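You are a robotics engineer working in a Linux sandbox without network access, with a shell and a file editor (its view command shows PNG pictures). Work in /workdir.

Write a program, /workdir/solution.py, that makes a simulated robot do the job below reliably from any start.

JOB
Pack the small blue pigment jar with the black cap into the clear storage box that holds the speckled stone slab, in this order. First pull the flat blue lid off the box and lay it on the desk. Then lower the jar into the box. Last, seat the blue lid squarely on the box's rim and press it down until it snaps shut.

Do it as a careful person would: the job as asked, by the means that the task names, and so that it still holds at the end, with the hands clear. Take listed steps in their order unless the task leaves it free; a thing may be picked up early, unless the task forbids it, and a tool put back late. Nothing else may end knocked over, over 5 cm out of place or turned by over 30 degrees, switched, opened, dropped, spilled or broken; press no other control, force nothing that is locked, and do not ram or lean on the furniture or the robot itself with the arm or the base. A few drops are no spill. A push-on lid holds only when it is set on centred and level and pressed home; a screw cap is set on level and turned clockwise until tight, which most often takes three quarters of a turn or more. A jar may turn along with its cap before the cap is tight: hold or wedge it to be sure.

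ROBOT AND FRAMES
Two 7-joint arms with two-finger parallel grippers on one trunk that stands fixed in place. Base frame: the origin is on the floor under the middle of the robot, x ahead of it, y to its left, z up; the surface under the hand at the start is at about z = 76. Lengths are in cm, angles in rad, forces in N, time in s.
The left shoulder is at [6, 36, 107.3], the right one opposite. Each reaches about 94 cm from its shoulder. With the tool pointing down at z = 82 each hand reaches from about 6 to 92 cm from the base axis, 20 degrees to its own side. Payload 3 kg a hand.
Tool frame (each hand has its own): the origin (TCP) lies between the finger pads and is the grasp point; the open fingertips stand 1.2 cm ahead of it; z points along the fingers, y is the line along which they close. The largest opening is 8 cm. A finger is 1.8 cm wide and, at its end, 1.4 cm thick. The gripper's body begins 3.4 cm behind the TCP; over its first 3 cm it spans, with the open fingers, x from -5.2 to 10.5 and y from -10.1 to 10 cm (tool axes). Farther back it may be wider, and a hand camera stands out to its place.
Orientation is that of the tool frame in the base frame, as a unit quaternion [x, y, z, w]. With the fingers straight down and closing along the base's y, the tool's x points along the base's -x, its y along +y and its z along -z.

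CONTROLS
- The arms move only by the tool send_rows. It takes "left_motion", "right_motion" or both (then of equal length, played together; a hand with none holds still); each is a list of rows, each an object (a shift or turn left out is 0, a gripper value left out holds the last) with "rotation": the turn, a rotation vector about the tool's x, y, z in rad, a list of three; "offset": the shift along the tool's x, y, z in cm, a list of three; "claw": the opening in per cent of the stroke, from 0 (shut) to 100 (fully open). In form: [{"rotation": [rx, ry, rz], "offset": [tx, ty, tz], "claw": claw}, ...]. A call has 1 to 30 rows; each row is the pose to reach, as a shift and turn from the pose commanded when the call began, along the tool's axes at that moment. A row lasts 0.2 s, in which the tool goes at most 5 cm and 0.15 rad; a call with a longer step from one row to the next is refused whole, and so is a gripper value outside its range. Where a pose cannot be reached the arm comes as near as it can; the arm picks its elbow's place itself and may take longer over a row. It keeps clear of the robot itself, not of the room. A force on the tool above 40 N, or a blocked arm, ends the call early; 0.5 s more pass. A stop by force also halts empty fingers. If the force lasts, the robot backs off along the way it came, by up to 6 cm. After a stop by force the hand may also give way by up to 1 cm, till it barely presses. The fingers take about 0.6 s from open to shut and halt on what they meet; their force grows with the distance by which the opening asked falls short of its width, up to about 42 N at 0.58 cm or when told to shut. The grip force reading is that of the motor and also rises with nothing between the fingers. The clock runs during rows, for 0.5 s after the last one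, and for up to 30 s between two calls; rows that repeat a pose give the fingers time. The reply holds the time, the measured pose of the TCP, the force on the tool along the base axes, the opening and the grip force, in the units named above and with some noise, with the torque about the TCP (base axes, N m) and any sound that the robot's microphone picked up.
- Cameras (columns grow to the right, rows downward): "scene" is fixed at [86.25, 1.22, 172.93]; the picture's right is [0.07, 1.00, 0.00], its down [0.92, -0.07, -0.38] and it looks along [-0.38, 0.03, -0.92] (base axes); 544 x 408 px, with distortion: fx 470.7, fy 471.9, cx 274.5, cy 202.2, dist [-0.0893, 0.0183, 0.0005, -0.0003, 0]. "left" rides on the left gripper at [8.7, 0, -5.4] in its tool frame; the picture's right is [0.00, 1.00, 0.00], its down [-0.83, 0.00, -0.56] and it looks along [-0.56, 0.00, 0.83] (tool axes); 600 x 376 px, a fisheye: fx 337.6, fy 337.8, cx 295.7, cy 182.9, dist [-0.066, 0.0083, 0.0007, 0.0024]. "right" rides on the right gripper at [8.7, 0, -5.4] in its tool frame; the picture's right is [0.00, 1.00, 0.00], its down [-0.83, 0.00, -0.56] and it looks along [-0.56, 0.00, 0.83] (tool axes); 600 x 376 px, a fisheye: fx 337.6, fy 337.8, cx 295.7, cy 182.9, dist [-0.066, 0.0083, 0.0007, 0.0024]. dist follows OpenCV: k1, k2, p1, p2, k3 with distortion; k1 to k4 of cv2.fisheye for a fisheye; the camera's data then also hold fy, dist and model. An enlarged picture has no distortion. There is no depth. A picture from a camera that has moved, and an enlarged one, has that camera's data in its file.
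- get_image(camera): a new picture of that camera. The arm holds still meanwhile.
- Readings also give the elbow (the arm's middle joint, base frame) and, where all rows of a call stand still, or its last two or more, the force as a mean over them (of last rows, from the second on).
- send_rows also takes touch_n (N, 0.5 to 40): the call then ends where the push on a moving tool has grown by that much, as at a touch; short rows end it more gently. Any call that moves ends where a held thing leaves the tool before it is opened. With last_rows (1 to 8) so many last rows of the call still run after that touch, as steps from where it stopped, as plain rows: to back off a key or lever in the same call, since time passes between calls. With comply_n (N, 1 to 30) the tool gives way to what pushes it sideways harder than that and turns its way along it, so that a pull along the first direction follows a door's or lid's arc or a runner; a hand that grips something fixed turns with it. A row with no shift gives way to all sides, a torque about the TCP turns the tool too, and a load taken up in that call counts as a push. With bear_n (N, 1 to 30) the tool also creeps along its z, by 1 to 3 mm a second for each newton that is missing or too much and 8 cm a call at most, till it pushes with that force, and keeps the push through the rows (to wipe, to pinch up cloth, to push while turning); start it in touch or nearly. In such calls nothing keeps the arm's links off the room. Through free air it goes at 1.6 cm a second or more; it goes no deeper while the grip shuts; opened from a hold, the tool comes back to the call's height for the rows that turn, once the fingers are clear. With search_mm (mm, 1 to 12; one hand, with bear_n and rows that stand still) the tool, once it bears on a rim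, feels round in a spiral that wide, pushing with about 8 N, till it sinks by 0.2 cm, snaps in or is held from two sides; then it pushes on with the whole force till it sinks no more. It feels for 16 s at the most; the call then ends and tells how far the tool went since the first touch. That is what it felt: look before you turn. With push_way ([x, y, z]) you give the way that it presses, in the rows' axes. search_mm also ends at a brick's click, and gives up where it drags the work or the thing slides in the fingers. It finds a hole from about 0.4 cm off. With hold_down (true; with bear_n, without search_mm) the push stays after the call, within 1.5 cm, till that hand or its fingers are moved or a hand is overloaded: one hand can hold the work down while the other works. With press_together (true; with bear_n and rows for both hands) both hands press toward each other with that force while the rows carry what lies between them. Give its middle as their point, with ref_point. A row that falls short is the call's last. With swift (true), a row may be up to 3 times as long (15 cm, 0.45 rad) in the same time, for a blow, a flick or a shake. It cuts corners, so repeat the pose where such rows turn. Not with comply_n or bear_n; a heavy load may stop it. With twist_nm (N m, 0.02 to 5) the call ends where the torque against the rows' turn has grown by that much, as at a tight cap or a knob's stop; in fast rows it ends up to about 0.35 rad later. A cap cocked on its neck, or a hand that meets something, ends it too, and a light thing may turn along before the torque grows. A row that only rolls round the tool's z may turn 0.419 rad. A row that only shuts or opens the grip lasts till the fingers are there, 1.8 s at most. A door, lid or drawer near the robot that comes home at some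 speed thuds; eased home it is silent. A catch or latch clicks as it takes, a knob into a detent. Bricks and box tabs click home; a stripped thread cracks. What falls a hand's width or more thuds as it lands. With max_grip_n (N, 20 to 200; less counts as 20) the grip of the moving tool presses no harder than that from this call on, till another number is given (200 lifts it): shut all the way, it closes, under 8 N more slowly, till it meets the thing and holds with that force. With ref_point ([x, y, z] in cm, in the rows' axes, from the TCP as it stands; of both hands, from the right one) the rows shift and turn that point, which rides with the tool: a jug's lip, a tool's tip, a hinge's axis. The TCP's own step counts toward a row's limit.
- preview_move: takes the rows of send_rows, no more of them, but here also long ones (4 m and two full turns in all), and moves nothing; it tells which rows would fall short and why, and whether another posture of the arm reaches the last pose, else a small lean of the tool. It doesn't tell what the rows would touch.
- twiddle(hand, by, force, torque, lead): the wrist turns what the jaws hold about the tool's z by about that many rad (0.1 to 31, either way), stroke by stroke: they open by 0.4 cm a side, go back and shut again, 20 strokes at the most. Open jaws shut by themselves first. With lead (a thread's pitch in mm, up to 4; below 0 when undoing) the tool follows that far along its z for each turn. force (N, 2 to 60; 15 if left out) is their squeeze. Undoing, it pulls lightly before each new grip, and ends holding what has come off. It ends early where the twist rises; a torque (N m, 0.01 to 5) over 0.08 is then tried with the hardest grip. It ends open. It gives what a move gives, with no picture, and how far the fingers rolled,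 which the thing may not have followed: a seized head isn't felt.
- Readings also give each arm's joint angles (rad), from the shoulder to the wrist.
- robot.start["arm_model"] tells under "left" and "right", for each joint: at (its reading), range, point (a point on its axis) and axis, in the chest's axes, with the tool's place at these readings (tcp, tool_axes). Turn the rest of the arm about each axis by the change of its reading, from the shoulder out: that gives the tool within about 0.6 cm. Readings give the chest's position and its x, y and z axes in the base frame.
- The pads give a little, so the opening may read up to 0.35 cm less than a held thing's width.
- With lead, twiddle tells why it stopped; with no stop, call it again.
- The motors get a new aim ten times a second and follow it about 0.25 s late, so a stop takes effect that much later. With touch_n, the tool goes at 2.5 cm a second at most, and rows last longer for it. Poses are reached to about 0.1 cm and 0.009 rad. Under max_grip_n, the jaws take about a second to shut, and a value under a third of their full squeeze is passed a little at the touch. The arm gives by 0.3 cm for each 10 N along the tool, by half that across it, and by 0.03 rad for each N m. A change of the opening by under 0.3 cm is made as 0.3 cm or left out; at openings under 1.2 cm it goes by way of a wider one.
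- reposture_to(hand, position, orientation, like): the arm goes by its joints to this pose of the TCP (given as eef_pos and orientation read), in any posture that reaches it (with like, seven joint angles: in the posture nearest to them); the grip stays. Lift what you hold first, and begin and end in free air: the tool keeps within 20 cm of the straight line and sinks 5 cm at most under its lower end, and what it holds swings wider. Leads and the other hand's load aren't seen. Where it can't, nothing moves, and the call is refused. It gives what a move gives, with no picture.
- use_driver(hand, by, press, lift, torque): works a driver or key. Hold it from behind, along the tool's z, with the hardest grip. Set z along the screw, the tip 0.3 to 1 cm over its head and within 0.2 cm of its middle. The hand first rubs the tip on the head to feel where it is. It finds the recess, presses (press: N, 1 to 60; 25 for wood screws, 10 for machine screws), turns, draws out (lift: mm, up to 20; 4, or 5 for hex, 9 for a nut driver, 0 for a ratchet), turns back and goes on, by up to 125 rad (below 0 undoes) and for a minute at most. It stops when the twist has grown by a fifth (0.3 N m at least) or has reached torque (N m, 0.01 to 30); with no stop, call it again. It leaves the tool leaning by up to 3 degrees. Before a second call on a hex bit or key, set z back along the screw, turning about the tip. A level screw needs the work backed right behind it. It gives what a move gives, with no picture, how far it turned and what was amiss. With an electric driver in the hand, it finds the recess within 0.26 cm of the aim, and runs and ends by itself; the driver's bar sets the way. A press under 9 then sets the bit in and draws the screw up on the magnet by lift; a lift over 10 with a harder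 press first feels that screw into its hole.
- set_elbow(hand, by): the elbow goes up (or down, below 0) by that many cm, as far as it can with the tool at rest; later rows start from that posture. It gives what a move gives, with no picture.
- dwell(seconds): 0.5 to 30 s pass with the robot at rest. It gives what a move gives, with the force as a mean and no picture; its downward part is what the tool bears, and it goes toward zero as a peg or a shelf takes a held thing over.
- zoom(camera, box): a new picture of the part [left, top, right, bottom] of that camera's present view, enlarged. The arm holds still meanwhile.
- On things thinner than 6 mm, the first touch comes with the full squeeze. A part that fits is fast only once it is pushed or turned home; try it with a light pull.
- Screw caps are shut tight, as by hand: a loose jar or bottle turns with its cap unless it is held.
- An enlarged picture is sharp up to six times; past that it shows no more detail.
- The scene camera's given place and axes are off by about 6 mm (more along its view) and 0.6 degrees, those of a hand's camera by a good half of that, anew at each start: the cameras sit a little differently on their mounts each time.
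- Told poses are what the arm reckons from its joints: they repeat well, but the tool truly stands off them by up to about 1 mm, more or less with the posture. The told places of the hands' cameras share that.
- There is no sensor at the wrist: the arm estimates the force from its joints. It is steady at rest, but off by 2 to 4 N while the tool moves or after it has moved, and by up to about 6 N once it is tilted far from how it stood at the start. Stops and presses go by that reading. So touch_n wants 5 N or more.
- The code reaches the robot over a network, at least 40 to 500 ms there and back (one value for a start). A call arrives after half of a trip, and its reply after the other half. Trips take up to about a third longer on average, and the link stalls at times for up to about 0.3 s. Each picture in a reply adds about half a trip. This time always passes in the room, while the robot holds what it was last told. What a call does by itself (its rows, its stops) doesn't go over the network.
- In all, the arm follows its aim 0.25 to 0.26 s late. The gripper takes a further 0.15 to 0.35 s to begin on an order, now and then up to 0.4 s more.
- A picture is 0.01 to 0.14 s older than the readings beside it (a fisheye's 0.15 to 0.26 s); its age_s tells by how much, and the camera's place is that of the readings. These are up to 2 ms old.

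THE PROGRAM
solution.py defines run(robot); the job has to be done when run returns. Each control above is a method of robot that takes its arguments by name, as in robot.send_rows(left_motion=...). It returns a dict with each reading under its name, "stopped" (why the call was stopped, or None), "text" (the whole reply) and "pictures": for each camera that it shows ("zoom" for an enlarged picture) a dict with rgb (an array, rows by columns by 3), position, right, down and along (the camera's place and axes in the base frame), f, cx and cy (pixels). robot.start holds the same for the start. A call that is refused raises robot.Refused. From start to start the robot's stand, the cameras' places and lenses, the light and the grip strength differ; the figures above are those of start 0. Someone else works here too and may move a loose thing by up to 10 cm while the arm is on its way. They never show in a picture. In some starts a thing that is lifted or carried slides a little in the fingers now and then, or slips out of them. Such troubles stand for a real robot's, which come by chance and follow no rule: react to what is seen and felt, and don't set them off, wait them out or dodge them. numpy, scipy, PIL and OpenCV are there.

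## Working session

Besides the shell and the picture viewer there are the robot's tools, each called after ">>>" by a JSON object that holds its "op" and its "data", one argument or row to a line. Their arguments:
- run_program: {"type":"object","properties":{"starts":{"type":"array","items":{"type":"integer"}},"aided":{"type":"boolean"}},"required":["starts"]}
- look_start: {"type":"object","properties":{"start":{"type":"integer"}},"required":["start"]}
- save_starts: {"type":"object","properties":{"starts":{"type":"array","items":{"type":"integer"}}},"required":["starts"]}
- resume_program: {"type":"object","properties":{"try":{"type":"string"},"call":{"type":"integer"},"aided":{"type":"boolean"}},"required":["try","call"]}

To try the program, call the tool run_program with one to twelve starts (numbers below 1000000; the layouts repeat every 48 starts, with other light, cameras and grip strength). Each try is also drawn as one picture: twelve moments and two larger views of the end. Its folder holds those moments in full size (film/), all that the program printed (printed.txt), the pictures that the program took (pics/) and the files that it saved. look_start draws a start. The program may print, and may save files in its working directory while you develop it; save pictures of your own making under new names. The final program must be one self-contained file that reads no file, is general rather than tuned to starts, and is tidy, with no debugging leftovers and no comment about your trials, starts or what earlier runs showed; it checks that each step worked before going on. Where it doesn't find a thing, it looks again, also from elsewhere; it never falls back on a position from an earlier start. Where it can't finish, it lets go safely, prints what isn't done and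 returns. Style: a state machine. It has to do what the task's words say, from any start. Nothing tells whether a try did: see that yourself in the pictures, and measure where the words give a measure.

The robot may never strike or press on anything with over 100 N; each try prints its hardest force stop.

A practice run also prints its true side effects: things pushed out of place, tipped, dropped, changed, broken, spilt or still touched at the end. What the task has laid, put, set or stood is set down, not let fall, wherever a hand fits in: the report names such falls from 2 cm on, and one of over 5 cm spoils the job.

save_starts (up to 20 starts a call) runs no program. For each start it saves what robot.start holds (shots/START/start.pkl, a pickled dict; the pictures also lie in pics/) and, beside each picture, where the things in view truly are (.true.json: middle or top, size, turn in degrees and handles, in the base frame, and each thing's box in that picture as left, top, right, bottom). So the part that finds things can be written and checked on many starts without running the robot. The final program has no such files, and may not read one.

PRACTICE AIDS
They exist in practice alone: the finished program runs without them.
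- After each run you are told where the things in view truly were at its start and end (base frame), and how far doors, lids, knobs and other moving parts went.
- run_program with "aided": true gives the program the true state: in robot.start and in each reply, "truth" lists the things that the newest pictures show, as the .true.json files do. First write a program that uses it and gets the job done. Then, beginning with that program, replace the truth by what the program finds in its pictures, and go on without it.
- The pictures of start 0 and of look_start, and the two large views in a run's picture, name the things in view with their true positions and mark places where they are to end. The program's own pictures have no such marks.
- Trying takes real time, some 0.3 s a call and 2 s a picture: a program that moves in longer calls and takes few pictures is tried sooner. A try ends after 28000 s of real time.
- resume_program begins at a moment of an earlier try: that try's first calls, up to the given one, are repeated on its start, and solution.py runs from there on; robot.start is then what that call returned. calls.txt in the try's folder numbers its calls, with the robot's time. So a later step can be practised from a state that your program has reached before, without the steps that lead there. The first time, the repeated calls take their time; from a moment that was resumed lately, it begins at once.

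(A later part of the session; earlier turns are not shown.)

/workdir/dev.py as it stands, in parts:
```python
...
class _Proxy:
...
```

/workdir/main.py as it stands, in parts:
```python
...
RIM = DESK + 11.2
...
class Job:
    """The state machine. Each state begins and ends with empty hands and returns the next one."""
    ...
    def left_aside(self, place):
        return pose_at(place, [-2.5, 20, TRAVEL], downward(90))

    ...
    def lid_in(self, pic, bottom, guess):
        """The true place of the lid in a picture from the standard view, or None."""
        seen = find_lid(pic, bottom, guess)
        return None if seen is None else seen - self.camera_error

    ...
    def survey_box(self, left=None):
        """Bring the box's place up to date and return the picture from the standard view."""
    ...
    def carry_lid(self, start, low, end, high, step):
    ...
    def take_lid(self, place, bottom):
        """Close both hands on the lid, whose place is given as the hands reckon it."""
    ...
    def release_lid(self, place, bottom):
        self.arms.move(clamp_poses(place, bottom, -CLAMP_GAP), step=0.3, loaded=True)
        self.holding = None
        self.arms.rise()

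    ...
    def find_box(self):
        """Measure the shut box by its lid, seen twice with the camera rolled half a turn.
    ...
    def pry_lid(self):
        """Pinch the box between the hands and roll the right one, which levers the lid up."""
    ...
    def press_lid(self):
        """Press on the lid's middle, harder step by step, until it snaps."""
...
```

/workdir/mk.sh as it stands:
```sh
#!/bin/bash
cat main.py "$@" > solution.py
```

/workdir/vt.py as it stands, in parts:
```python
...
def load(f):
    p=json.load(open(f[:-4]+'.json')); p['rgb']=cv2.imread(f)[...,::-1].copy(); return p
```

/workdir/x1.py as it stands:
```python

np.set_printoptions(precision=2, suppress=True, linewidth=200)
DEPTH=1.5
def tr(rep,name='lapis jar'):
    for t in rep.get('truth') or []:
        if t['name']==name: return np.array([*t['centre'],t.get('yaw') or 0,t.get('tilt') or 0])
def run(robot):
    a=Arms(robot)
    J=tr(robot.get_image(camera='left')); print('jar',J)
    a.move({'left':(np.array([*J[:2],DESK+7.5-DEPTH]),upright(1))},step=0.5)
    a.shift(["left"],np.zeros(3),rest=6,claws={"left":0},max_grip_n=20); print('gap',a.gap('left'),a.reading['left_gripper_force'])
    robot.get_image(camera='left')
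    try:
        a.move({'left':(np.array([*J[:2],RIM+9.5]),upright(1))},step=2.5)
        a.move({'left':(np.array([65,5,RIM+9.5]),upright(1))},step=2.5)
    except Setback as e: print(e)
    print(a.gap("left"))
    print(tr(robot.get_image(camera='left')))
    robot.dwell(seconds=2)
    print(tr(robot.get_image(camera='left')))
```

>>> {"op": "resume_program", "data": {
  "try": "022_start4",
  "call": 42,
  "aided": true
}}

```text
start 4: the program ran to its end; ended at 497 s after 251 calls; force stops 0; side effects: lapis jar was dropped, not set down; lapis jar was let fall 6 cm into its place; picture: runs/029_start4/film.png
truly, at the start (base frame, cm): clear storage box middle [60.0, 5.0, 81.6], turned -90.0 degrees; lapis jar middle [63.0, 30.0, 79.7], turned -90.0 degrees; storage box lid middle [60.0, 5.0, 87.9], turned -90.0 degrees; padded envelope middle [78.4, -17.0, 76.4], turned -87.0 degrees; ink slab middle [60.0, 5.0, 77.0], turned 0.0 degrees; leaflet middle [78.2, 1.0, 76.0], its own corners [[72.9, 8.5, 76.0], [73.0, -6.5, 76.0], [83.5, -6.5, 76.0], [83.4, 8.5, 76.0]], 100% lying open; seal embosser lever middle [99.0, -10.5, 88.5], turned to -0.0 degrees (shut 0.0, open 20.0); ink pad middle [78.0, -32.0, 76.7], turned -90.0 degrees
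truly, at the end (base frame, cm): clear storage box middle [60.2, 5.0, 81.6], turned -90.0 degrees; lapis jar middle [59.6, 2.0, 80.2], turned -90.0 degrees; ink slab middle [60.1, 5.0, 77.0], turned 0.0 degrees; storage box lid middle [59.5, -26.2, 76.7], turned -90.0 degrees; padded envelope middle [78.4, -17.0, 76.4], turned -87.0 degrees; ink pad middle [78.0, -32.0, 76.7], turned -90.0 degrees; leaflet middle [78.2, 1.0, 76.0], its own corners [[72.9, 8.5, 76.0], [73.0, -6.5, 76.0], [83.5, -6.5, 76.0], [83.4, 8.5, 76.0]], 100% lying open; certificate middle [78.2, 18.0, 76.0], turned -92.0 degrees; rubber stamp middle [76.0, -43.0, 79.7], turned -90.0 degrees; rubber stamp middle [82.0, -43.0, 79.7], turned -90.0 degrees; tare key middle [87.3, 21.5, 78.9], slid to -0.0 (shut 0.0, open 0.3); hole punch lever middle [94.6, 8.0, 82.6], turned to -0.0 degrees (shut 0.0, open 20.0); price list middle [78.2, 35.0, 76.0], its own corners [[72.7, 42.3, 76.0], [73.2, 27.3, 76.0], [83.7, 27.7, 76.0], [83.2, 42.7, 76.0]], 100% lying open; seal embosser lever middle [99.0, -10.5, 88.5], turned to -0.0 degrees (shut 0.0, open 20.0); hole punch middle [94.3, 8.0, 78.5], turned -90.0 degrees; letter scale switch middle [87.1, 33.3, 79.3], slid to 0.0 (shut 0.0, open 1.4)
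truly, parts that move: seal embosser lever turns from 0 (shut) to 20 (open) degrees: -0 at the start, -0 to -0 on the way, -0 at the end; tare key slides from 0 (shut) to 3 (open) mm: -0 at the start, -0 to -0 on the way, -0 at the end; letter scale switch slides from 0 (shut) to 14 (open) mm: 0 at the start, 0 to 0 on the way, 0 at the end; adder plus key slides from 0 (shut) to 3 (open) mm: -0 at the start, -0 to -0 on the way, -0 at the end; desk card drawer slides from 0 (shut) to 360 (open) mm: 0 at the start, 0 to 0 on the way, 0 at the end; desk stamp drawer slides from 0 (shut) to 360 (open) mm: 0 at the start, 0 to 0 on the way, 0 at the end; adder equals key slides from 0 (shut) to 3 (open) mm: -0 at the start, -0 to -0 on the way, -0 at the end; adder minus key slides from 0 (shut) to 3 (open) mm: -0 at the start, -0 to -0 on the way, -0 at the end

===== U 3 11.6 90 {J 63.2 16.6 79.7 -1 0} 
placed [ 3.  11.6] [-1.  0.] 
stow_jar@111 jarerr [-0.19 -0.01  0.05] U grip h90 lean30 gap5.21 <stopped in row 13 touch> 
stow_jar@153 {J 60.2 32 79.7 0 0} jarerr [-0.22  0.01  0.05] U grip h90 lean0 gap5.21 {J 60.1 4.9 93.4 0 1} <stopped in row 13 touch> {J 60.3 5 81.3 0 0} 
end replace_lid [0.1 0. ] 81.3 box [60.2  5.  81.6  0.   0. ]

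===== U 0 -5.2 90 {J 60.2 32 79.7 0 0} {J 60.1 -0.1 81.3 -1 0} 
placed [-0.1 -5.1] [-1.  0.] 
stow_jar@246 jarerr [-0.04  0.01  0.05] U grip h90 lean0 gap5.21 {J 60.2 4.8 95 0 0} <stopped in row 13 touch> {J 60.2 4.8 81.3 0 0} 
end replace_lid [ 0.  -0.2] 81.3 box [60.2  5.  81.6  0.   0. ]

===== U 7.5 0 180 {J 60.3 32.2 79.7 0 0} {J 67.8 5 81.3 -90 0} 
placed [7.6 0. ] [-90.   0.] 
stow_jar@339 jarerr [-0.72 -0.19  0.05] U grip h180 lean0 gap5.15 {J 60.2 4.1 95 1 0} <stopped in row 14 touch> {J 60.1 4.1 81.3 0 0} 
end replace_lid [-0.1 -0.9] 81.3 box [60.2  5.  81.6  0.   0. ]

===== D -1 -3 180 {J 60.1 31.9 79.7 0 0} {J 59.6 2 80.2 0 90} 
placed [-0.6 -3. ] [ 0. 90.] 
stow_jar@469 jarerr [-0.11  0.24  0.  ] cap178 The jar has fallen into the box, where the hand cannot get at it.

end replace_lid [-0.6 -3. ] 80.2 box [60.2  5.  81.6  0.   0. ]
```

```bash
cd /workdir && ./mk.sh dev.py
```

```text
(no output)
```

>>> {"op": "run_program", "data": {
  "starts": [8,13,7,2,3,14],
  "aided": true
}}

```text
start 8: the program ran to its end; ended at 174 s after 91 calls; force stops 0; side effects: none; picture: runs/030_start8/film.png
truly, at the start (base frame, cm): clear storage box middle [65.0, 5.0, 81.6], turned -90.0 degrees; lapis jar middle [68.0, 30.0, 79.7], turned -90.0 degrees; storage box lid middle [65.0, 5.0, 87.9], turned -90.0 degrees; ink slab middle [65.0, 5.0, 77.0], turned 0.0 degrees; padded envelope middle [83.4, -17.0, 76.4], turned -87.0 degrees
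truly, at the end (base frame, cm): clear storage box middle [65.3, 4.9, 81.6], turned -90.0 degrees; lapis jar middle [65.0, 5.0, 81.3], turned -90.0 degrees; storage box lid middle [65.3, 4.9, 87.9], turned -90.0 degrees; ink slab middle [65.1, 5.0, 77.0], turned 0.0 degrees; leaflet middle [83.2, 1.0, 76.0], its own corners [[78.0, 8.5, 76.0], [77.9, -6.5, 76.0], [88.4, -6.5, 76.0], [88.4, 8.5, 76.0]], 100% lying open; price list middle [83.2, 35.0, 76.0], its own corners [[77.7, 42.3, 76.0], [78.2, 27.3, 76.0], [88.7, 27.7, 76.0], [88.2, 42.7, 76.0]], 100% lying open; certificate middle [83.2, 18.0, 76.0], turned -92.0 degrees; letter scale switch middle [92.1, 33.3, 79.3], slid to 0.0 (shut 0.0, open 1.4); padded envelope middle [83.4, -17.0, 76.4], turned -87.0 degrees; tare key middle [92.3, 21.5, 78.9], slid to -0.0 (shut 0.0, open 0.3); blunt pencil middle [78.5, 54.8, 76.4], turned 1.0 degrees; hole punch lever middle [99.6, 8.0, 82.6], turned to -0.0 degrees (shut 0.0, open 20.0); blunt pencil middle [80.5, 54.8, 76.4], turned 1.0 degrees; adder plus key middle [94.0, 42.5, 79.5], slid to -0.0 (shut 0.0, open 0.3); blunt pencil middle [82.5, 54.8, 76.4], turned 0.0 degrees; adder equals key middle [94.0, 45.5, 79.5], slid to -0.0 (shut 0.0, open 0.3)
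truly, parts that move: seal embosser lever turns from 0 (shut) to 20 (open) degrees: -0 at the start, -0 to -0 on the way, -0 at the end; desk card drawer slides from 0 (shut) to 360 (open) mm: 0 at the start, 0 to 0 on the way, 0 at the end; tare key slides from 0 (shut) to 3 (open) mm: -0 at the start, -0 to -0 on the way, -0 at the end; letter scale switch slides from 0 (shut) to 14 (open) mm: 0 at the start, 0 to 0 on the way, 0 at the end; desk stamp drawer slides from 0 (shut) to 360 (open) mm: 0 at the start, 0 to 0 on the way, 0 at the end; hole punch lever turns from 0 (shut) to 20 (open) degrees: -0 at the start, -0 to -0 on the way, -0 at the end; adder plus key slides from 0 (shut) to 3 (open) mm: -0 at the start, -0 to -0 on the way, -0 at the end; adder equals key slides from 0 (shut) to 3 (open) mm: -0 at the start, -0 to -0 on the way, -0 at the end

find_box@0 err [-0.1  -0.01  0.19] cam [ 0.31 -0.64  0.  ] 
pry_lid@13 <heard: pop> F [ -1.3 -14.6  -2.1] {L 65.3 5.4 87.9 0 0} spot [ -0.5  -31.25  -0.19] 
lay_lid@38 lid-box [ 0.21  0.44 -0.48] true [0.2 0.4 0. ] sq13 {L 65.4 5.4 89.7 0 0} stays True {L 64.5 -26.3 76.7 0 0} 
stow_jar@74 jarerr [ 0.42 -0.02  0.05] U grip h90 lean0 gap5.19 {J 65 5 93.3 0 1} <stopped in row 12 touch> {J 64.9 5 81.3 0 0} 
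replace_lid@122 sq15 
centre_lid@159 {L 65.2 4.9 88.1 0 0} lid-box [ 0.1  -0.02 -0.26] true [-0.1  0.   0. ] 
press_lid@161 <heard: snap> F [-4.1 -4.3 17.3] Done: the jar is in the box and the lid has snapped shut.

start 13: the program ran to its end; ended at 160 s after 92 calls; force stops 0; side effects: none; picture: runs/030_start13/film.png
truly, at the start (base frame, cm): clear storage box middle [65.0, 5.0, 81.6], turned -90.0 degrees; lapis jar middle [68.0, 30.0, 79.7], turned -90.0 degrees; storage box lid middle [65.0, 5.0, 87.9], turned -90.0 degrees; price list middle [83.2, 35.0, 76.0], its own corners [[77.7, 42.3, 76.0], [78.2, 27.3, 76.0], [88.7, 27.7, 76.0], [88.2, 42.7, 76.0]], 100% lying open; ink slab middle [65.0, 5.0, 77.0], turned 0.0 degrees
truly, at the end (base frame, cm): clear storage box middle [65.2, 4.8, 81.6], turned -90.0 degrees; lapis jar middle [65.0, 4.6, 81.3], turned -90.0 degrees; storage box lid middle [65.2, 4.8, 87.9], turned -89.0 degrees; ink slab middle [65.1, 4.8, 77.0], turned 1.0 degrees; leaflet middle [83.2, 1.0, 76.0], its own corners [[77.9, 8.5, 76.0], [78.0, -6.5, 76.0], [88.5, -6.5, 76.0], [88.4, 8.5, 76.0]], 100% lying open; price list middle [83.2, 35.0, 76.0], its own corners [[77.7, 42.3, 76.0], [78.2, 27.3, 76.0], [88.7, 27.7, 76.0], [88.2, 42.7, 76.0]], 100% lying open; certificate middle [83.2, 18.0, 76.0], turned -92.0 degrees; letter scale switch middle [92.1, 33.3, 79.3], slid to 0.0 (shut 0.0, open 1.4); padded envelope middle [83.4, -17.0, 76.4], turned -87.0 degrees; tare key middle [92.3, 21.5, 78.9], slid to -0.0 (shut 0.0, open 0.3); blunt pencil middle [78.5, 54.8, 76.4], turned 1.0 degrees; hole punch lever middle [99.6, 8.0, 82.6], turned to -0.0 degrees (shut 0.0, open 20.0); blunt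 pencil middle [80.5, 54.8, 76.4], turned 1.0 degrees; adder plus key middle [93.9, 42.5, 79.5], slid to -0.0 (shut 0.0, open 0.3); blunt pencil middle [82.5, 54.8, 76.4], turned 0.0 degrees; adder equals key middle [93.9, 45.5, 79.5], slid to -0.0 (shut 0.0, open 0.3)
truly, parts that move: seal embosser lever turns from 0 (shut) to 20 (open) degrees: -0 at the start, -0 to -0 on the way, -0 at the end; hole punch lever turns from 0 (shut) to 20 (open) degrees: -0 at the start, -0 to -0 on the way, -0 at the end; desk card drawer slides from 0 (shut) to 360 (open) mm: 0 at the start, 0 to 0 on the way, 0 at the end; letter scale switch slides from 0 (shut) to 14 (open) mm: 0 at the start, 0 to 0 on the way, 0 at the end; tare key slides from 0 (shut) to 3 (open) mm: -0 at the start, -0 to -0 on the way, -0 at the end; desk stamp drawer slides from 0 (shut) to 360 (open) mm: 0 at the start, 0 to 0 on the way, 0 at the end; adder plus key slides from 0 (shut) to 3 (open) mm: -0 at the start, -0 to -0 on the way, -0 at the end; adder equals key slides from 0 (shut) to 3 (open) mm: -0 at the start, -0 to -0 on the way, -0 at the end

find_box@0 err [-0.04 -0.1   0.19] cam [-0.07  0.68  0.  ] 
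pry_lid@12 <heard: pop> F [  0.2 -11.8  -0.4] spot [ -0.5  -31.25  -0.19] 
lay_lid@34 lid-box [ 0.01 -0.06 -0.62] true [ 0.  -0.1  0. ] sq15 {L 65.1 4.7 89.8 0 0} stays True {L 64.6 -26.3 76.7 0 0} 
stow_jar@67 jarerr [-0.14  0.04  0.05] U grip h90 lean0 gap5.20 {J 65 4.7 93.4 1 0} <stopped in row 13 touch> {J 64.9 4.7 81.3 0 0} 
replace_lid@111 sq16 
centre_lid@144 {L 65.2 4.8 88.1 1 0} lid-box [ 0.07 -0.03  0.08] true [0. 0. 1.] 
press_lid@146 <heard: snap> F [-5.5 -5.6 18.4] Done: the jar is in the box and the lid has snapped shut.

start 7: the program ran to its end; ended at 166 s after 93 calls; force stops 0; side effects: none; picture: runs/030_start7/film.png
truly, at the start (base frame, cm): clear storage box middle [55.0, 5.0, 81.6], turned -90.0 degrees; lapis jar middle [58.0, 30.0, 79.7], turned -90.0 degrees; storage box lid middle [55.0, 5.0, 87.9], turned -90.0 degrees; padded envelope middle [73.4, -17.0, 76.4], turned -87.0 degrees; price list middle [73.2, 35.0, 76.0], its own corners [[67.7, 42.3, 76.0], [68.2, 27.3, 76.0], [78.7, 27.7, 76.0], [78.2, 42.7, 76.0]], 100% lying open; ink pad middle [73.0, -32.0, 76.7], turned -90.0 degrees; blunt pencil middle [68.5, 54.8, 76.4], turned 1.0 degrees; letter scale switch middle [82.1, 33.3, 79.3], slid to 0.0 (shut 0.0, open 1.4); blunt pencil middle [70.5, 54.8, 76.4], turned 1.0 degrees; ink slab middle [55.0, 5.0, 77.0], turned 0.0 degrees; blunt pencil middle [72.5, 54.8, 76.4], turned 0.0 degrees; adder plus key middle [84.0, 42.5, 79.5], slid to -0.0 (shut 0.0, open 0.3); adder equals key middle [84.0, 45.5, 79.5], slid to -0.0 (shut 0.0, open 0.3); adder zero key middle [84.0, 48.5, 79.5], slid to -0.0 (shut 0.0, open 0.3); rubber stamp middle [71.0, -43.0, 79.7], turned -90.0 degrees; leaflet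 middle [73.2, 1.0, 76.0], its own corners [[68.0, 8.5, 76.0], [67.9, -6.5, 76.0], [78.4, -6.5, 76.0], [78.4, 8.5, 76.0]], 100% lying open
truly, at the end (base frame, cm): clear storage box middle [55.2, 4.8, 81.6], turned -90.0 degrees; lapis jar middle [55.1, 4.7, 81.3], turned -90.0 degrees; storage box lid middle [55.2, 4.8, 87.9], turned -90.0 degrees; ink slab middle [55.1, 4.8, 77.0], turned 1.0 degrees; leaflet middle [73.2, 1.0, 76.0], its own corners [[68.0, 8.5, 76.0], [67.9, -6.5, 76.0], [78.4, -6.5, 76.0], [78.4, 8.5, 76.0]], 100% lying open; price list middle [73.2, 35.0, 76.0], its own corners [[67.7, 42.3, 76.0], [68.2, 27.3, 76.0], [78.7, 27.7, 76.0], [78.2, 42.7, 76.0]], 100% lying open; certificate middle [73.2, 18.0, 76.0], turned -92.0 degrees; letter scale switch middle [82.1, 33.3, 79.3], slid to 0.0 (shut 0.0, open 1.4); padded envelope middle [73.4, -17.0, 76.4], turned -87.0 degrees; tare key middle [82.3, 21.5, 78.9], slid to -0.0 (shut 0.0, open 0.3); blunt pencil middle [68.5, 54.8, 76.4], turned 1.0 degrees; hole punch lever middle [89.6, 8.0, 82.6], turned to -0.0 degrees (shut 0.0, open 20.0); blunt pencil middle [70.5, 54.8, 76.4], turned 1.0 degrees; adder plus key middle [84.0, 42.5, 79.5], slid to -0.0 (shut 0.0, open 0.3); blunt pencil middle [72.5, 54.8, 76.4], turned 0.0 degrees; adder equals key middle [84.0, 45.5, 79.5], slid to -0.0 (shut 0.0, open 0.3)
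truly, parts that move: letter scale switch slides from 0 (shut) to 14 (open) mm: 0 at the start, 0 to 0 on the way, 0 at the end; adder plus key slides from 0 (shut) to 3 (open) mm: -0 at the start, -0 to -0 on the way, -0 at the end; adder equals key slides from 0 (shut) to 3 (open) mm: -0 at the start, -0 to -0 on the way, -0 at the end; adder zero key slides from 0 (shut) to 3 (open) mm: -0 at the start, -0 to -0 on the way, -0 at the end; tare key slides from 0 (shut) to 3 (open) mm: -0 at the start, -0 to -0 on the way, -0 at the end; seal embosser lever turns from 0 (shut) to 20 (open) degrees: -0 at the start, -0 to -0 on the way, -0 at the end; hole punch lever turns from 0 (shut) to 20 (open) degrees: -0 at the start, -0 to -0 on the way, -0 at the end; desk card drawer slides from 0 (shut) to 360 (open) mm: 0 at the start, 0 to 0 on the way, 0 at the end

find_box@0 err [-0.03 -0.09  0.  ] cam [-0.28  0.29  0.  ] 
pry_lid@12 <heard: pop> F [ -1.6 -15.7   4.3] spot [ -0.5  -31.25  -0.  ] 
lay_lid@37 lid-box [-0.02 -0.05 -0.88] true [ 0.  0. -1.] sq15 {L 55.2 4.7 89.8 0 0} stays True {L 54.4 -26.3 76.7 0 0} 
stow_jar@70 jarerr [-0.03  0.03  0.05] U grip h90 lean0 gap5.20 {J 55.2 4.8 93.6 0 1} <stopped in row 13 touch> {J 55.1 4.8 81.3 0 0} 
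replace_lid@116 sq15 
centre_lid@150 {L 55.2 4.7 88.1 0 0} lid-box [ 0.03 -0.05 -0.59] true [0. 0. 0.] 
press_lid@152 <heard: snap> F [-5.2 -4.5 24.2] Done: the jar is in the box and the lid has snapped shut.

start 2: the program ran to its end; ended at 173 s after 92 calls; force stops 0; side effects: none; picture: runs/030_start2/film.png
truly, at the start (base frame, cm): clear storage box middle [55.0, 5.0, 81.6], turned -90.0 degrees; lapis jar middle [58.0, 30.0, 79.7], turned -90.0 degrees; storage box lid middle [55.0, 5.0, 87.9], turned -90.0 degrees; ink slab middle [55.0, 5.0, 77.0], turned 0.0 degrees; padded envelope middle [73.4, -17.0, 76.4], turned -87.0 degrees
truly, at the end (base frame, cm): clear storage box middle [55.1, 4.9, 81.6], turned -89.0 degrees; lapis jar middle [54.9, 4.8, 81.3], turned -90.0 degrees; storage box lid middle [55.1, 4.9, 87.9], turned -90.0 degrees; ink slab middle [55.1, 4.9, 77.0], turned 1.0 degrees; leaflet middle [73.2, 1.0, 76.0], its own corners [[68.0, 8.5, 76.0], [67.9, -6.5, 76.0], [78.4, -6.5, 76.0], [78.4, 8.5, 76.0]], 100% lying open; price list middle [73.2, 35.0, 76.0], its own corners [[67.7, 42.3, 76.0], [68.2, 27.3, 76.0], [78.7, 27.7, 76.0], [78.2, 42.7, 76.0]], 100% lying open; certificate middle [73.2, 18.0, 76.0], turned -92.0 degrees; letter scale switch middle [82.1, 33.3, 79.3], slid to 0.0 (shut 0.0, open 1.4); padded envelope middle [73.4, -17.0, 76.4], turned -87.0 degrees; tare key middle [82.3, 21.5, 78.9], slid to -0.0 (shut 0.0, open 0.3); blunt pencil middle [68.5, 54.8, 76.4], turned 1.0 degrees; hole punch lever middle [89.6, 8.0, 82.6], turned to -0.0 degrees (shut 0.0, open 20.0); blunt pencil middle [70.5, 54.8, 76.4], turned 1.0 degrees; adder plus key middle [84.0, 42.5, 79.5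], slid to -0.0 (shut 0.0, open 0.3); blunt pencil middle [72.5, 54.8, 76.4], turned 0.0 degrees; adder equals key middle [84.0, 45.5, 79.5], slid to -0.0 (shut 0.0, open 0.3)
truly, parts that move: seal embosser lever turns from 0 (shut) to 20 (open) degrees: -0 at the start, -0 to -0 on the way, -0 at the end; desk card drawer slides from 0 (shut) to 360 (open) mm: 0 at the start, 0 to 0 on the way, 0 at the end; tare key slides from 0 (shut) to 3 (open) mm: -0 at the start, -0 to -0 on the way, -0 at the end; letter scale switch slides from 0 (shut) to 14 (open) mm: 0 at the start, 0 to 0 on the way, 0 at the end; desk stamp drawer slides from 0 (shut) to 360 (open) mm: 0 at the start, 0 to 0 on the way, 0 at the end; hole punch lever turns from 0 (shut) to 20 (open) degrees: -0 at the start, -0 to -0 on the way, -0 at the end; adder plus key slides from 0 (shut) to 3 (open) mm: -0 at the start, -0 to -0 on the way, -0 at the end; adder equals key slides from 0 (shut) to 3 (open) mm: -0 at the start, -0 to -0 on the way, -0 at the end

find_box@0 err [-0.15 -0.04  0.07] cam [0.16 0.41 0.  ] 
pry_lid@13 <heard: pop> F [ -4.5 -20.9   0. ] spot [ -0.5  -31.25  -0.07] 
lay_lid@38 lid-box [-0.01 -0.04 -0.22] true [ 0.  0. -1.] sq16 {L 55.2 4.9 89.8 0 0} stays True {L 54.5 -26.3 76.7 0 0} 
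stow_jar@74 jarerr [-0.01 -0.08  0.05] U grip h90 lean0 gap5.20 {J 54.9 4.9 93.4 0 0} <stopped in row 13 touch> {J 54.9 4.9 81.3 0 0} 
replace_lid@122 sq19 
centre_lid@158 {L 55.1 4.9 88.1 0 0} lid-box [-0.01 -0.01 -0.1 ] true [ 0.  0. -1.] 
press_lid@160 <heard: snap> F [-3.9 -5.1 19.2] Done: the jar is in the box and the lid has snapped shut.

start 3: the program ran to its end; ended at 164 s after 92 calls; force stops 0; side effects: none; picture: runs/030_start3/film.png
truly, at the start (base frame, cm): clear storage box middle [65.0, 5.0, 81.6], turned -90.0 degrees; lapis jar middle [68.0, 30.0, 79.7], turned -90.0 degrees; storage box lid middle [65.0, 5.0, 87.9], turned -90.0 degrees; ink slab middle [65.0, 5.0, 77.0], turned 0.0 degrees
truly, at the end (base frame, cm): clear storage box middle [65.3, 5.0, 81.6], turned -90.0 degrees; lapis jar middle [65.1, 5.1, 81.3], turned -89.0 degrees; storage box lid middle [65.3, 5.0, 87.9], turned -90.0 degrees; ink slab middle [65.1, 5.0, 77.0], turned 0.0 degrees; leaflet middle [83.2, 1.0, 76.0], its own corners [[77.9, 8.5, 76.0], [78.0, -6.5, 76.0], [88.5, -6.5, 76.0], [88.4, 8.5, 76.0]], 100% lying open; price list middle [83.2, 35.0, 76.0], its own corners [[77.7, 42.3, 76.0], [78.2, 27.3, 76.0], [88.7, 27.7, 76.0], [88.2, 42.7, 76.0]], 100% lying open; certificate middle [83.2, 18.0, 76.0], turned -92.0 degrees; letter scale switch middle [92.1, 33.3, 79.3], slid to 0.0 (shut 0.0, open 1.4); padded envelope middle [83.4, -17.0, 76.4], turned -87.0 degrees; tare key middle [92.3, 21.5, 78.9], slid to -0.0 (shut 0.0, open 0.3); blunt pencil middle [78.5, 54.8, 76.4], turned 1.0 degrees; hole punch lever middle [99.6, 8.0, 82.6], turned to -0.0 degrees (shut 0.0, open 20.0); blunt pencil middle [80.5, 54.8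, 76.4], turned 1.0 degrees; adder plus key middle [93.9, 42.5, 79.5], slid to -0.0 (shut 0.0, open 0.3); blunt pencil middle [82.5, 54.8, 76.4], turned 0.0 degrees; adder equals key middle [93.9, 45.5, 79.5], slid to -0.0 (shut 0.0, open 0.3)
truly, parts that move: seal embosser lever turns from 0 (shut) to 20 (open) degrees: -0 at the start, -0 to -0 on the way, -0 at the end; desk card drawer slides from 0 (shut) to 360 (open) mm: 0 at the start, 0 to 0 on the way, 0 at the end; tare key slides from 0 (shut) to 3 (open) mm: -0 at the start, -0 to -0 on the way, -0 at the end; desk stamp drawer slides from 0 (shut) to 360 (open) mm: 0 at the start, 0 to 0 on the way, 0 at the end; letter scale switch slides from 0 (shut) to 14 (open) mm: 0 at the start, 0 to 0 on the way, 0 at the end; hole punch lever turns from 0 (shut) to 20 (open) degrees: -0 at the start, -0 to -0 on the way, -0 at the end; adder plus key slides from 0 (shut) to 3 (open) mm: -0 at the start, -0 to -0 on the way, -0 at the end; adder equals key slides from 0 (shut) to 3 (open) mm: -0 at the start, -0 to -0 on the way, -0 at the end

find_box@0 err [ 0.   -0.01  0.09] cam [-0.03  0.21  0.  ] 
pry_lid@12 <heard: pop> F [ -6.  -15.1   0.7] spot [ -0.5  -31.25  -0.09] 
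lay_lid@35 lid-box [-0.02 -0.05 -0.8 ] true [0. 0. 0.] sq14 {L 65.2 4.9 89.8 0 0} stays True {L 64.3 -26.3 76.7 0 0} 
stow_jar@69 jarerr [ 0.04 -0.05  0.05] U grip h90 lean0 gap5.20 {J 65.1 5 93.6 0 1} <stopped in row 13 touch> {J 65 5.1 81.3 0 0} 
replace_lid@114 sq14 
centre_lid@148 {L 65.2 5 88.1 0 0} lid-box [ 0.12  0.05 -0.07] true [-0.1  0.   0. ] 
press_lid@149 <heard: snap> F [-5.  -3.7 20. ] Done: the jar is in the box and the lid has snapped shut.

start 14: the program ran to its end; ended at 222 s after 104 calls; force stops 0; side effects: none; picture: runs/030_start14/film.png
truly, at the start (base frame, cm): clear storage box middle [60.0, 5.0, 81.6], turned -90.0 degrees; lapis jar middle [63.0, 30.0, 79.7], turned -90.0 degrees; storage box lid middle [60.0, 5.0, 87.9], turned -90.0 degrees
truly, at the end (base frame, cm): clear storage box middle [60.1, 4.9, 81.6], turned -89.0 degrees; lapis jar middle [60.1, 4.8, 81.3], turned -90.0 degrees; storage box lid middle [60.1, 4.9, 87.9], turned -89.0 degrees; ink slab middle [60.1, 4.9, 77.0], turned 1.0 degrees; leaflet middle [78.2, 1.0, 76.0], its own corners [[73.0, 8.5, 76.0], [72.9, -6.5, 76.0], [83.4, -6.5, 76.0], [83.4, 8.5, 76.0]], 100% lying open; price list middle [78.2, 35.0, 76.0], its own corners [[72.7, 42.3, 76.0], [73.2, 27.3, 76.0], [83.7, 27.7, 76.0], [83.2, 42.7, 76.0]], 100% lying open; certificate middle [78.2, 18.0, 76.0], turned -92.0 degrees; letter scale switch middle [87.1, 33.3, 79.3], slid to 0.0 (shut 0.0, open 1.4); padded envelope middle [78.4, -17.0, 76.4], turned -87.0 degrees; tare key middle [87.3, 21.5, 78.9], slid to -0.0 (shut 0.0, open 0.3); desk stamp drawer middle [69.1, 31.6, 65.0], slid to 0.0 (shut 0.0, open 36.0); blunt pencil middle [73.5, 54.8, 76.4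], turned 1.0 degrees; hole punch lever middle [94.6, 8.0, 82.6], turned to -0.0 degrees (shut 0.0, open 20.0); blunt pencil middle [75.5, 54.8, 76.4], turned 1.0 degrees; adder plus key middle [89.0, 42.5, 79.5], slid to -0.0 (shut 0.0, open 0.3); blunt pencil middle [77.5, 54.8, 76.4], turned 0.0 degrees
truly, parts that move: seal embosser lever turns from 0 (shut) to 20 (open) degrees: -0 at the start, -0 to -0 on the way, -0 at the end; desk card drawer slides from 0 (shut) to 360 (open) mm: 0 at the start, 0 to 0 on the way, 0 at the end; letter scale switch slides from 0 (shut) to 14 (open) mm: 0 at the start, 0 to 0 on the way, 0 at the end; tare key slides from 0 (shut) to 3 (open) mm: -0 at the start, -0 to -0 on the way, -0 at the end; desk stamp drawer slides from 0 (shut) to 360 (open) mm: 0 at the start, 0 to 0 on the way, 0 at the end; hole punch lever turns from 0 (shut) to 20 (open) degrees: -0 at the start, -0 to -0 on the way, -0 at the end; adder plus key slides from 0 (shut) to 3 (open) mm: -0 at the start, -0 to -0 on the way, -0 at the end; adder equals key slides from 0 (shut) to 3 (open) mm: -0 at the start, -0 to -0 on the way, -0 at the end

find_box@0 err [-0.04 -0.19  0.11] cam [-0.11  0.35  0.  ] 
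pry_lid@14 <heard: pop> F [ -1.2 -14.1  -3.7] spot [ -0.5  -31.25  -0.11] 
lay_lid@43 lid-box [ 0.   -0.04 -0.63] true [ 0.  -0.1 -1. ] sq16 {L 60.1 4.7 89.8 0 0} stays True {L 59.5 -26.4 76.7 0 0} 
stow_jar@84 jarerr [-0.01 -0.04  0.05] U grip h90 lean0 gap5.19 {J 60.1 4.6 93.6 0 0} <stopped in row 13 touch> {J 60.1 4.7 81.3 0 0} 
replace_lid@140 sq15 
centre_lid@180 {L 60.2 4.6 88.1 0 0} lid-box [ 0.14 -0.17 -0.3 ] true [ 0.1 -0.2 -1. ] sq15 
centre_lid@202 lid-box [-0.02  0.03  0.27] true [-0.1  0.1  0. ] 
press_lid@204 <heard: snap> F [-6.2 -6.3 20. ] Done: the jar is in the box and the lid has snapped shut.
```

```bash
cd /workdir && python3 - <<'EOF'
import json
T=json.load(open('shots/0/pics/000_scene.true.json')); T=T if isinstance(T,list) else T.get('things',T)
for t in T:
    if t['name'] in('clear storage box','ink slab','storage box lid'): print(t)
EOF
cat > x5.py <<'EOF'

OFFS=[[(0.9,0,0),(0.7,0,0),(0.5,0,0),(0.35,0,0),(0.2,0,0)],[(0,-0.7,0),(0,-0.5,0),(0,-0.35,0),(0,-0.2,0)],[(0,0,5),(0,0,3.5),(0,0,2.2),(0,0,1.2)]]
def run(robot):
    P=_Proxy(robot); job=Job(P); a=job.arms
    for series in OFFS:
        job.tries['pry_lid']=1
        job.find_box(); job.pry_lid()
        for off in series:
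            lid=job.lid_in(job.survey_box(job.left_aside(job.box)),RIM,job.box); print('B',P.T['B'][:2],'S',P.T['S'][:2],end=' ')
            job.take_lid(lid,RIM+0.1); job.carry_lid(lid,RIM+0.1,lid,RIM+1,0.4); aim=job.box+off
            job.carry_lid(lid,RIM+1,aim,RIM+1,0.5); job.carry_lid(aim,RIM+1,aim,RIM+0.15,0.3); job.release_lid(aim,RIM+0.15)
            print('\nOFF',off,end=' '); job.lid_in(job.survey_box(),RIM,job.box); print('z',P.T['L'][2],end=' ')
            if job.press_lid() is None:
                job.lid_in(job.survey_box(),RIM,job.box); break
EOF
./mk.sh dev.py x5.py
```

```text
{'name': 'clear storage box', 'centre': [65.0, 0.0, 81.6], 'size': [17.5, 22.0, 11.2], 'yaw': -90.0, 'tilt': 0, 'foot_top_z': [76.0, 87.2], 'box': [225, 329, 304, 337]}
{'name': 'storage box lid', 'centre': [65.0, 0.0, 87.9], 'size': [18.6, 23.1, 1.4], 'yaw': -90.0, 'tilt': 0, 'foot_top_z': [87.2, 88.6], 'box': [208, 206, 317, 336]}
{'name': 'ink slab', 'centre': [65.0, 0.0, 77.0], 'size': [20.0, 16.0, 1.2], 'yaw': 0.0, 'tilt': 0, 'foot_top_z': [76.4, 77.6]}
```

>>> {"op": "run_program", "data": {
  "starts": [3],
  "aided": true
}}

```text
start 3: the program ran to its end; ended at 427 s after 289 calls; force stops 0; side effects: none; picture: runs/031_start3/film.png
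truly, at the start (base frame, cm): clear storage box middle [65.0, 5.0, 81.6], turned -90.0 degrees; lapis jar middle [68.0, 30.0, 79.7], turned -90.0 degrees; storage box lid middle [65.0, 5.0, 87.9], turned -90.0 degrees; ink slab middle [65.0, 5.0, 77.0], turned 0.0 degrees
truly, at the end (base frame, cm): clear storage box middle [65.9, 5.1, 81.6], turned -89.0 degrees; lapis jar middle [68.0, 30.0, 79.7], turned -90.0 degrees; storage box lid middle [66.2, 4.7, 87.9], turned -83.0 degrees; ink slab middle [65.9, 5.1, 77.0], turned 1.0 degrees; padded envelope middle [83.4, -17.0, 76.4], turned -87.0 degrees; price list middle [83.2, 35.0, 76.0], its own corners [[77.7, 42.3, 76.0], [78.2, 27.3, 76.0], [88.7, 27.7, 76.0], [88.2, 42.7, 76.0]], 100% lying open; leaflet middle [83.2, 1.0, 76.0], its own corners [[77.9, 8.5, 76.0], [78.0, -6.5, 76.0], [88.5, -6.5, 76.0], [88.4, 8.5, 76.0]], 100% lying open; certificate middle [83.2, 18.0, 76.0], turned -92.0 degrees; ink pad middle [83.0, -32.0, 76.7], turned -90.0 degrees; letter scale switch middle [92.1, 33.3, 79.3], slid to 0.0 (shut 0.0, open 1.4); tare key middle [92.3, 21.5, 78.9], slid to -0.0 (shut 0.0, open 0.3); desk stamp drawer middle [74.1, 31.6, 65.0], slid to 0.0 (shut 0.0, open 36.0); blunt pencil middle [78.5, 54.8, 76.4], turned 1.0 degrees; seal embosser lever middle [104.0, -10.5, 88.5], turned to -0.0 degrees (shut 0.0, open 20.0); blunt pencil middle [80.5, 54.8, 76.4], turned 1.0 degrees; adder plus key middle [93.9, 42.5, 79.5], slid to -0.0 (shut 0.0, open 0.3)
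truly, parts that move: seal embosser lever turns from 0 (shut) to 20 (open) degrees: -0 at the start, -0 to -0 on the way, -0 at the end; desk card drawer slides from 0 (shut) to 360 (open) mm: 0 at the start, 0 to 0 on the way, 0 at the end; tare key slides from 0 (shut) to 3 (open) mm: -0 at the start, -0 to -0 on the way, -0 at the end; desk stamp drawer slides from 0 (shut) to 360 (open) mm: 0 at the start, 0 to 0 on the way, 0 at the end; letter scale switch slides from 0 (shut) to 14 (open) mm: 0 at the start, 0 to 0 on the way, 0 at the end; hole punch lever turns from 0 (shut) to 20 (open) degrees: -0 at the start, -0 to -0 on the way, -0 at the end; adder plus key slides from 0 (shut) to 3 (open) mm: -0 at the start, -0 to -0 on the way, -0 at the end
cam [-0.03  0.2   0.  ] 
pry_lid@12 <heard: pop> F [ -3.6 -15.3  -0.7] lid-box [-0.02 -0.05 -0.45] true [-0.1  0.   0. ] B [65.1  5. ] S [65.1  5. ] sq14 
OFF (0.9, 0, 0) {L 66 5.1 87.9 0 0} lid-box [0.89 0.05 0.02] true [0.9 0.1 0. ] z 87.9 
press_lid@52 lid-box [ 0.88  0.06 -0.  ] true [0.9 0.  0. ] B [65.1  5.1] S [65.1  5.1] sq13 
OFF (0.7, 0, 0) lid-box [ 0.7   0.04 -0.05] true [0.7 0.  0. ] z 87.9 
press_lid@88 lid-box [ 0.7   0.02 -0.05] true [0.7 0.  0. ] B [65.2  5.2] S [65.2  5.2] sq13 
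OFF (0.5, 0, 0) lid-box [ 0.46  0.14 -0.05] true [0.5 0.1 0. ] z 87.9 
press_lid@124 lid-box [ 0.47  0.14 -0.04] true [0.5 0.2 0. ] B [65.3  5.2] S [65.3  5.2] sq14 
OFF (0.35, 0, 0) {L 65.6 5.3 87.9 0 0} lid-box [ 0.3   0.03 -0.03] true [0.3 0.1 0. ] z 87.9 
press_lid@160 <heard: snap> F [ 1.3 -0.4 -1.3] Done: the jar is in the box and the lid has snapped shut.
{B 65.4 5.3 81.6 0 0} lid-box [ 0.28 -0.01  0.04] true [0.3 0.  0. ] 
find_box@180 lid-box [ 0.28 -0.01  0.05] true [0.3 0.  0. ] err [ 0.31 -0.08  0.39] cam [-0.03  0.3   0.  ] 
pry_lid@190 <heard: pop> F [ -4.6 -13.3  -0.3] lid-box [-0.03 -0.08 -0.18] true [ 0.2 -0.1 -1. ] B [65.5  5.2] S [65.5  5.2] sq14 
OFF (0, -0.7, 0) {L 65.7 4.4 87.9 1 0} lid-box [-0.02 -0.81 -0.03] true [ 0.2 -0.8  0. ] z 87.9 
press_lid@230 lid-box [-0.04 -0.84 -0.06] true [ 0.3 -0.8  0. ] B [65.5  5.2] S [65.5  5.2] sq14 
OFF (0, -0.5, 0) lid-box [ 0.   -0.53  0.17] true [ 0.2 -0.5  0. ] z 87.9 
press_lid@266 lid-box [ 0.01 -0.53  0.16] true [ 0.3 -0.6  0. ] B [65.6  5.3] S [65.6  5.3] sq13 
OFF (0, -0.35, 0) {L 65.9 4.8 87.9 1 0} lid-box [ 0.03 -0.45  0.19] true [ 0.3 -0.5  0. ] z 87.9 
press_lid@301 lid-box [ 0.03 -0.46  0.16] true [ 0.3 -0.5  0. ] B [65.7  5.4] S [65.7  5.4] sq12 
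OFF (0, -0.2, 0) lid-box [-0.01 -0.32  0.08] true [ 0.3 -0.3  0. ] z 87.9 
press_lid@337 <heard: snap> F [0.8 0.6 0.1] Done: the jar is in the box and the lid has snapped shut.
{B 65.8 5.4 81.6 1 0} lid-box [-0.02 -0.31  0.08] true [ 0.3 -0.3  0. ] 
find_box@357 lid-box [-0.03 -0.3   0.08] true [ 0.3 -0.3  0. ] err [ 0.28 -0.38 -0.14] cam [-0.04  0.28  0.  ] 
pry_lid@367 <heard: pop> F [ -4.2 -13.8  -0.6] {B 65.9 5 81.6 1 0} lid-box [-0.03 -0.08 -0.15] true [ 0.2 -0.4  0. ] B [65.9  5. ] S [65.9  5. ] sq14 
OFF (0, 0, 5) {L 66.2 4.7 87.9 7 0} lid-box [0.05 0.   5.25] true [ 0.3 -0.3  6. ] z 87.9 
press_lid@407 <heard: snap> F [ 1.5 -0.5 -1.8] Done: the jar is in the box and the lid has snapped shut.
lid-box [ 0.05 -0.01  5.26] true [ 0.3 -0.4  6. ]
```

```bash
cd /workdir && sed -i 's/^DEPTH=1.5/DEPTH=2.9/; s/,max_grip_n=20//; s/upright(1)/downward(90)/' x1.py && ./mk.sh x1.py
```

```text
(no output)
```

>>> {"op": "resume_program", "data": {
  "try": "022_start13",
  "call": 57,
  "aided": true
}}

```text
start 13: the program ran to its end; ended at 106 s after 9 calls; force stops 0; side effects: lapis jar is still touched; picture: runs/032_start13/film.png
truly, at the start (base frame, cm): clear storage box middle [65.0, 5.0, 81.6], turned -90.0 degrees; lapis jar middle [68.0, 30.0, 79.7], turned -90.0 degrees; storage box lid middle [65.0, 5.0, 87.9], turned -90.0 degrees; price list middle [83.2, 35.0, 76.0], its own corners [[77.7, 42.3, 76.0], [78.2, 27.3, 76.0], [88.7, 27.7, 76.0], [88.2, 42.7, 76.0]], 100% lying open; ink slab middle [65.0, 5.0, 77.0], turned 0.0 degrees
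truly, at the end (base frame, cm): clear storage box middle [65.0, 4.8, 81.6], turned -89.0 degrees; lapis jar middle [65.1, 5.0, 95.8], turned -86.0 degrees; ink slab middle [65.1, 4.8, 77.0], turned 1.0 degrees; leaflet middle [83.2, 1.0, 76.0], its own corners [[77.9, 8.5, 76.0], [78.0, -6.5, 76.0], [88.5, -6.5, 76.0], [88.4, 8.5, 76.0]], 100% lying open; storage box lid middle [64.6, -26.3, 76.7], turned -90.0 degrees; certificate middle [83.2, 18.0, 76.0], turned -92.0 degrees; padded envelope middle [83.4, -17.0, 76.4], turned -87.0 degrees; tare key middle [92.3, 21.5, 78.9], slid to -0.0 (shut 0.0, open 0.3); hole punch lever middle [99.6, 8.0, 82.6], turned to -0.0 degrees (shut 0.0, open 20.0); ink pad middle [83.0, -32.0, 76.7], turned -90.0 degrees; hole punch middle [99.3, 8.0, 78.5], turned -90.0 degrees; price list middle [83.2, 35.0, 76.0], its own corners [[77.7, 42.3, 76.0], [78.2, 27.3, 76.0], [88.7, 27.7, 76.0], [88.2, 42.7, 76.0]], 100% lying open; seal embosser lever middle [104.0, -10.5, 88.5], turned to -0.0 degrees (shut 0.0, open 20.0); rubber stamp middle [81.0, -43.0, 79.7], turned -90.0 degrees; letter scale switch middle [92.1, 33.3, 79.3], slid to 0.0 (shut 0.0, open 1.4)
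truly, parts that move: tare key slides from 0 (shut) to 3 (open) mm: -0 at the start, -0 to -0 on the way, -0 at the end; letter scale switch slides from 0 (shut) to 14 (open) mm: 0 at the start, 0 to 0 on the way, 0 at the end; adder plus key slides from 0 (shut) to 3 (open) mm: -0 at the start, -0 to -0 on the way, -0 at the end; hole punch lever turns from 0 (shut) to 20 (open) degrees: -0 at the start, -0 to -0 on the way, -0 at the end; adder equals key slides from 0 (shut) to 3 (open) mm: -0 at the start, -0 to -0 on the way, -0 at the end; seal embosser lever turns from 0 (shut) to 20 (open) degrees: -0 at the start, -0 to -0 on the way, -0 at the end
jar [ 62.8  21.5  79.7 -86.    0. ]
gap 5.19 42.3
5.19
[ 65.2   5.   95.8 -86.    1. ]
[ 65.1   5.   95.8 -86.    1. ]
```

```bash
cd /workdir && sed -i 's/^DEPTH=2.9/DEPTH=1.0/' x1.py && ./mk.sh x1.py
```

```text
(no output)
```

>>> {"op": "resume_program", "data": {
  "try": "022_start13",
  "call": 57,
  "aided": true
}}

```text
start 13: the program ran to its end; ended at 105 s after 9 calls; force stops 0; side effects: lapis jar is still touched; picture: runs/033_start13/film.png
truly, at the start (base frame, cm): clear storage box middle [65.0, 5.0, 81.6], turned -90.0 degrees; lapis jar middle [68.0, 30.0, 79.7], turned -90.0 degrees; storage box lid middle [65.0, 5.0, 87.9], turned -90.0 degrees; price list middle [83.2, 35.0, 76.0], its own corners [[77.7, 42.3, 76.0], [78.2, 27.3, 76.0], [88.7, 27.7, 76.0], [88.2, 42.7, 76.0]], 100% lying open; ink slab middle [65.0, 5.0, 77.0], turned 0.0 degrees
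truly, at the end (base frame, cm): clear storage box middle [65.0, 4.8, 81.6], turned -89.0 degrees; lapis jar middle [65.1, 5.0, 93.9], turned -86.0 degrees; ink slab middle [65.1, 4.8, 77.0], turned 1.0 degrees; leaflet middle [83.2, 1.0, 76.0], its own corners [[77.9, 8.5, 76.0], [78.0, -6.5, 76.0], [88.5, -6.5, 76.0], [88.4, 8.5, 76.0]], 100% lying open; storage box lid middle [64.6, -26.3, 76.7], turned -90.0 degrees; certificate middle [83.2, 18.0, 76.0], turned -92.0 degrees; padded envelope middle [83.4, -17.0, 76.4], turned -87.0 degrees; tare key middle [92.3, 21.5, 78.9], slid to -0.0 (shut 0.0, open 0.3); hole punch lever middle [99.6, 8.0, 82.6], turned to -0.0 degrees (shut 0.0, open 20.0); ink pad middle [83.0, -32.0, 76.7], turned -90.0 degrees; hole punch middle [99.3, 8.0, 78.5], turned -90.0 degrees; price list middle [83.2, 35.0, 76.0], its own corners [[77.7, 42.3, 76.0], [78.2, 27.3, 76.0], [88.7, 27.7, 76.0], [88.2, 42.7, 76.0]], 100% lying open; seal embosser lever middle [104.0, -10.5, 88.5], turned to -0.0 degrees (shut 0.0, open 20.0); rubber stamp middle [81.0, -43.0, 79.7], turned -90.0 degrees; letter scale switch middle [92.1, 33.3, 79.3], slid to 0.0 (shut 0.0, open 1.4)
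truly, parts that move: tare key slides from 0 (shut) to 3 (open) mm: -0 at the start, -0 to -0 on the way, -0 at the end; letter scale switch slides from 0 (shut) to 14 (open) mm: 0 at the start, 0 to 0 on the way, 0 at the end; adder plus key slides from 0 (shut) to 3 (open) mm: -0 at the start, -0 to -0 on the way, -0 at the end; hole punch lever turns from 0 (shut) to 20 (open) degrees: -0 at the start, -0 to -0 on the way, -0 at the end; adder equals key slides from 0 (shut) to 3 (open) mm: -0 at the start, -0 to -0 on the way, -0 at the end; seal embosser lever turns from 0 (shut) to 20 (open) degrees: -0 at the start, -0 to -0 on the way, -0 at the end
jar [ 62.8  21.5  79.7 -86.    0. ]
gap 5.19 42.3
5.19
[ 65.1   5.   93.9 -86.    0. ]
[ 65.1   5.   93.9 -86.    0. ]
```

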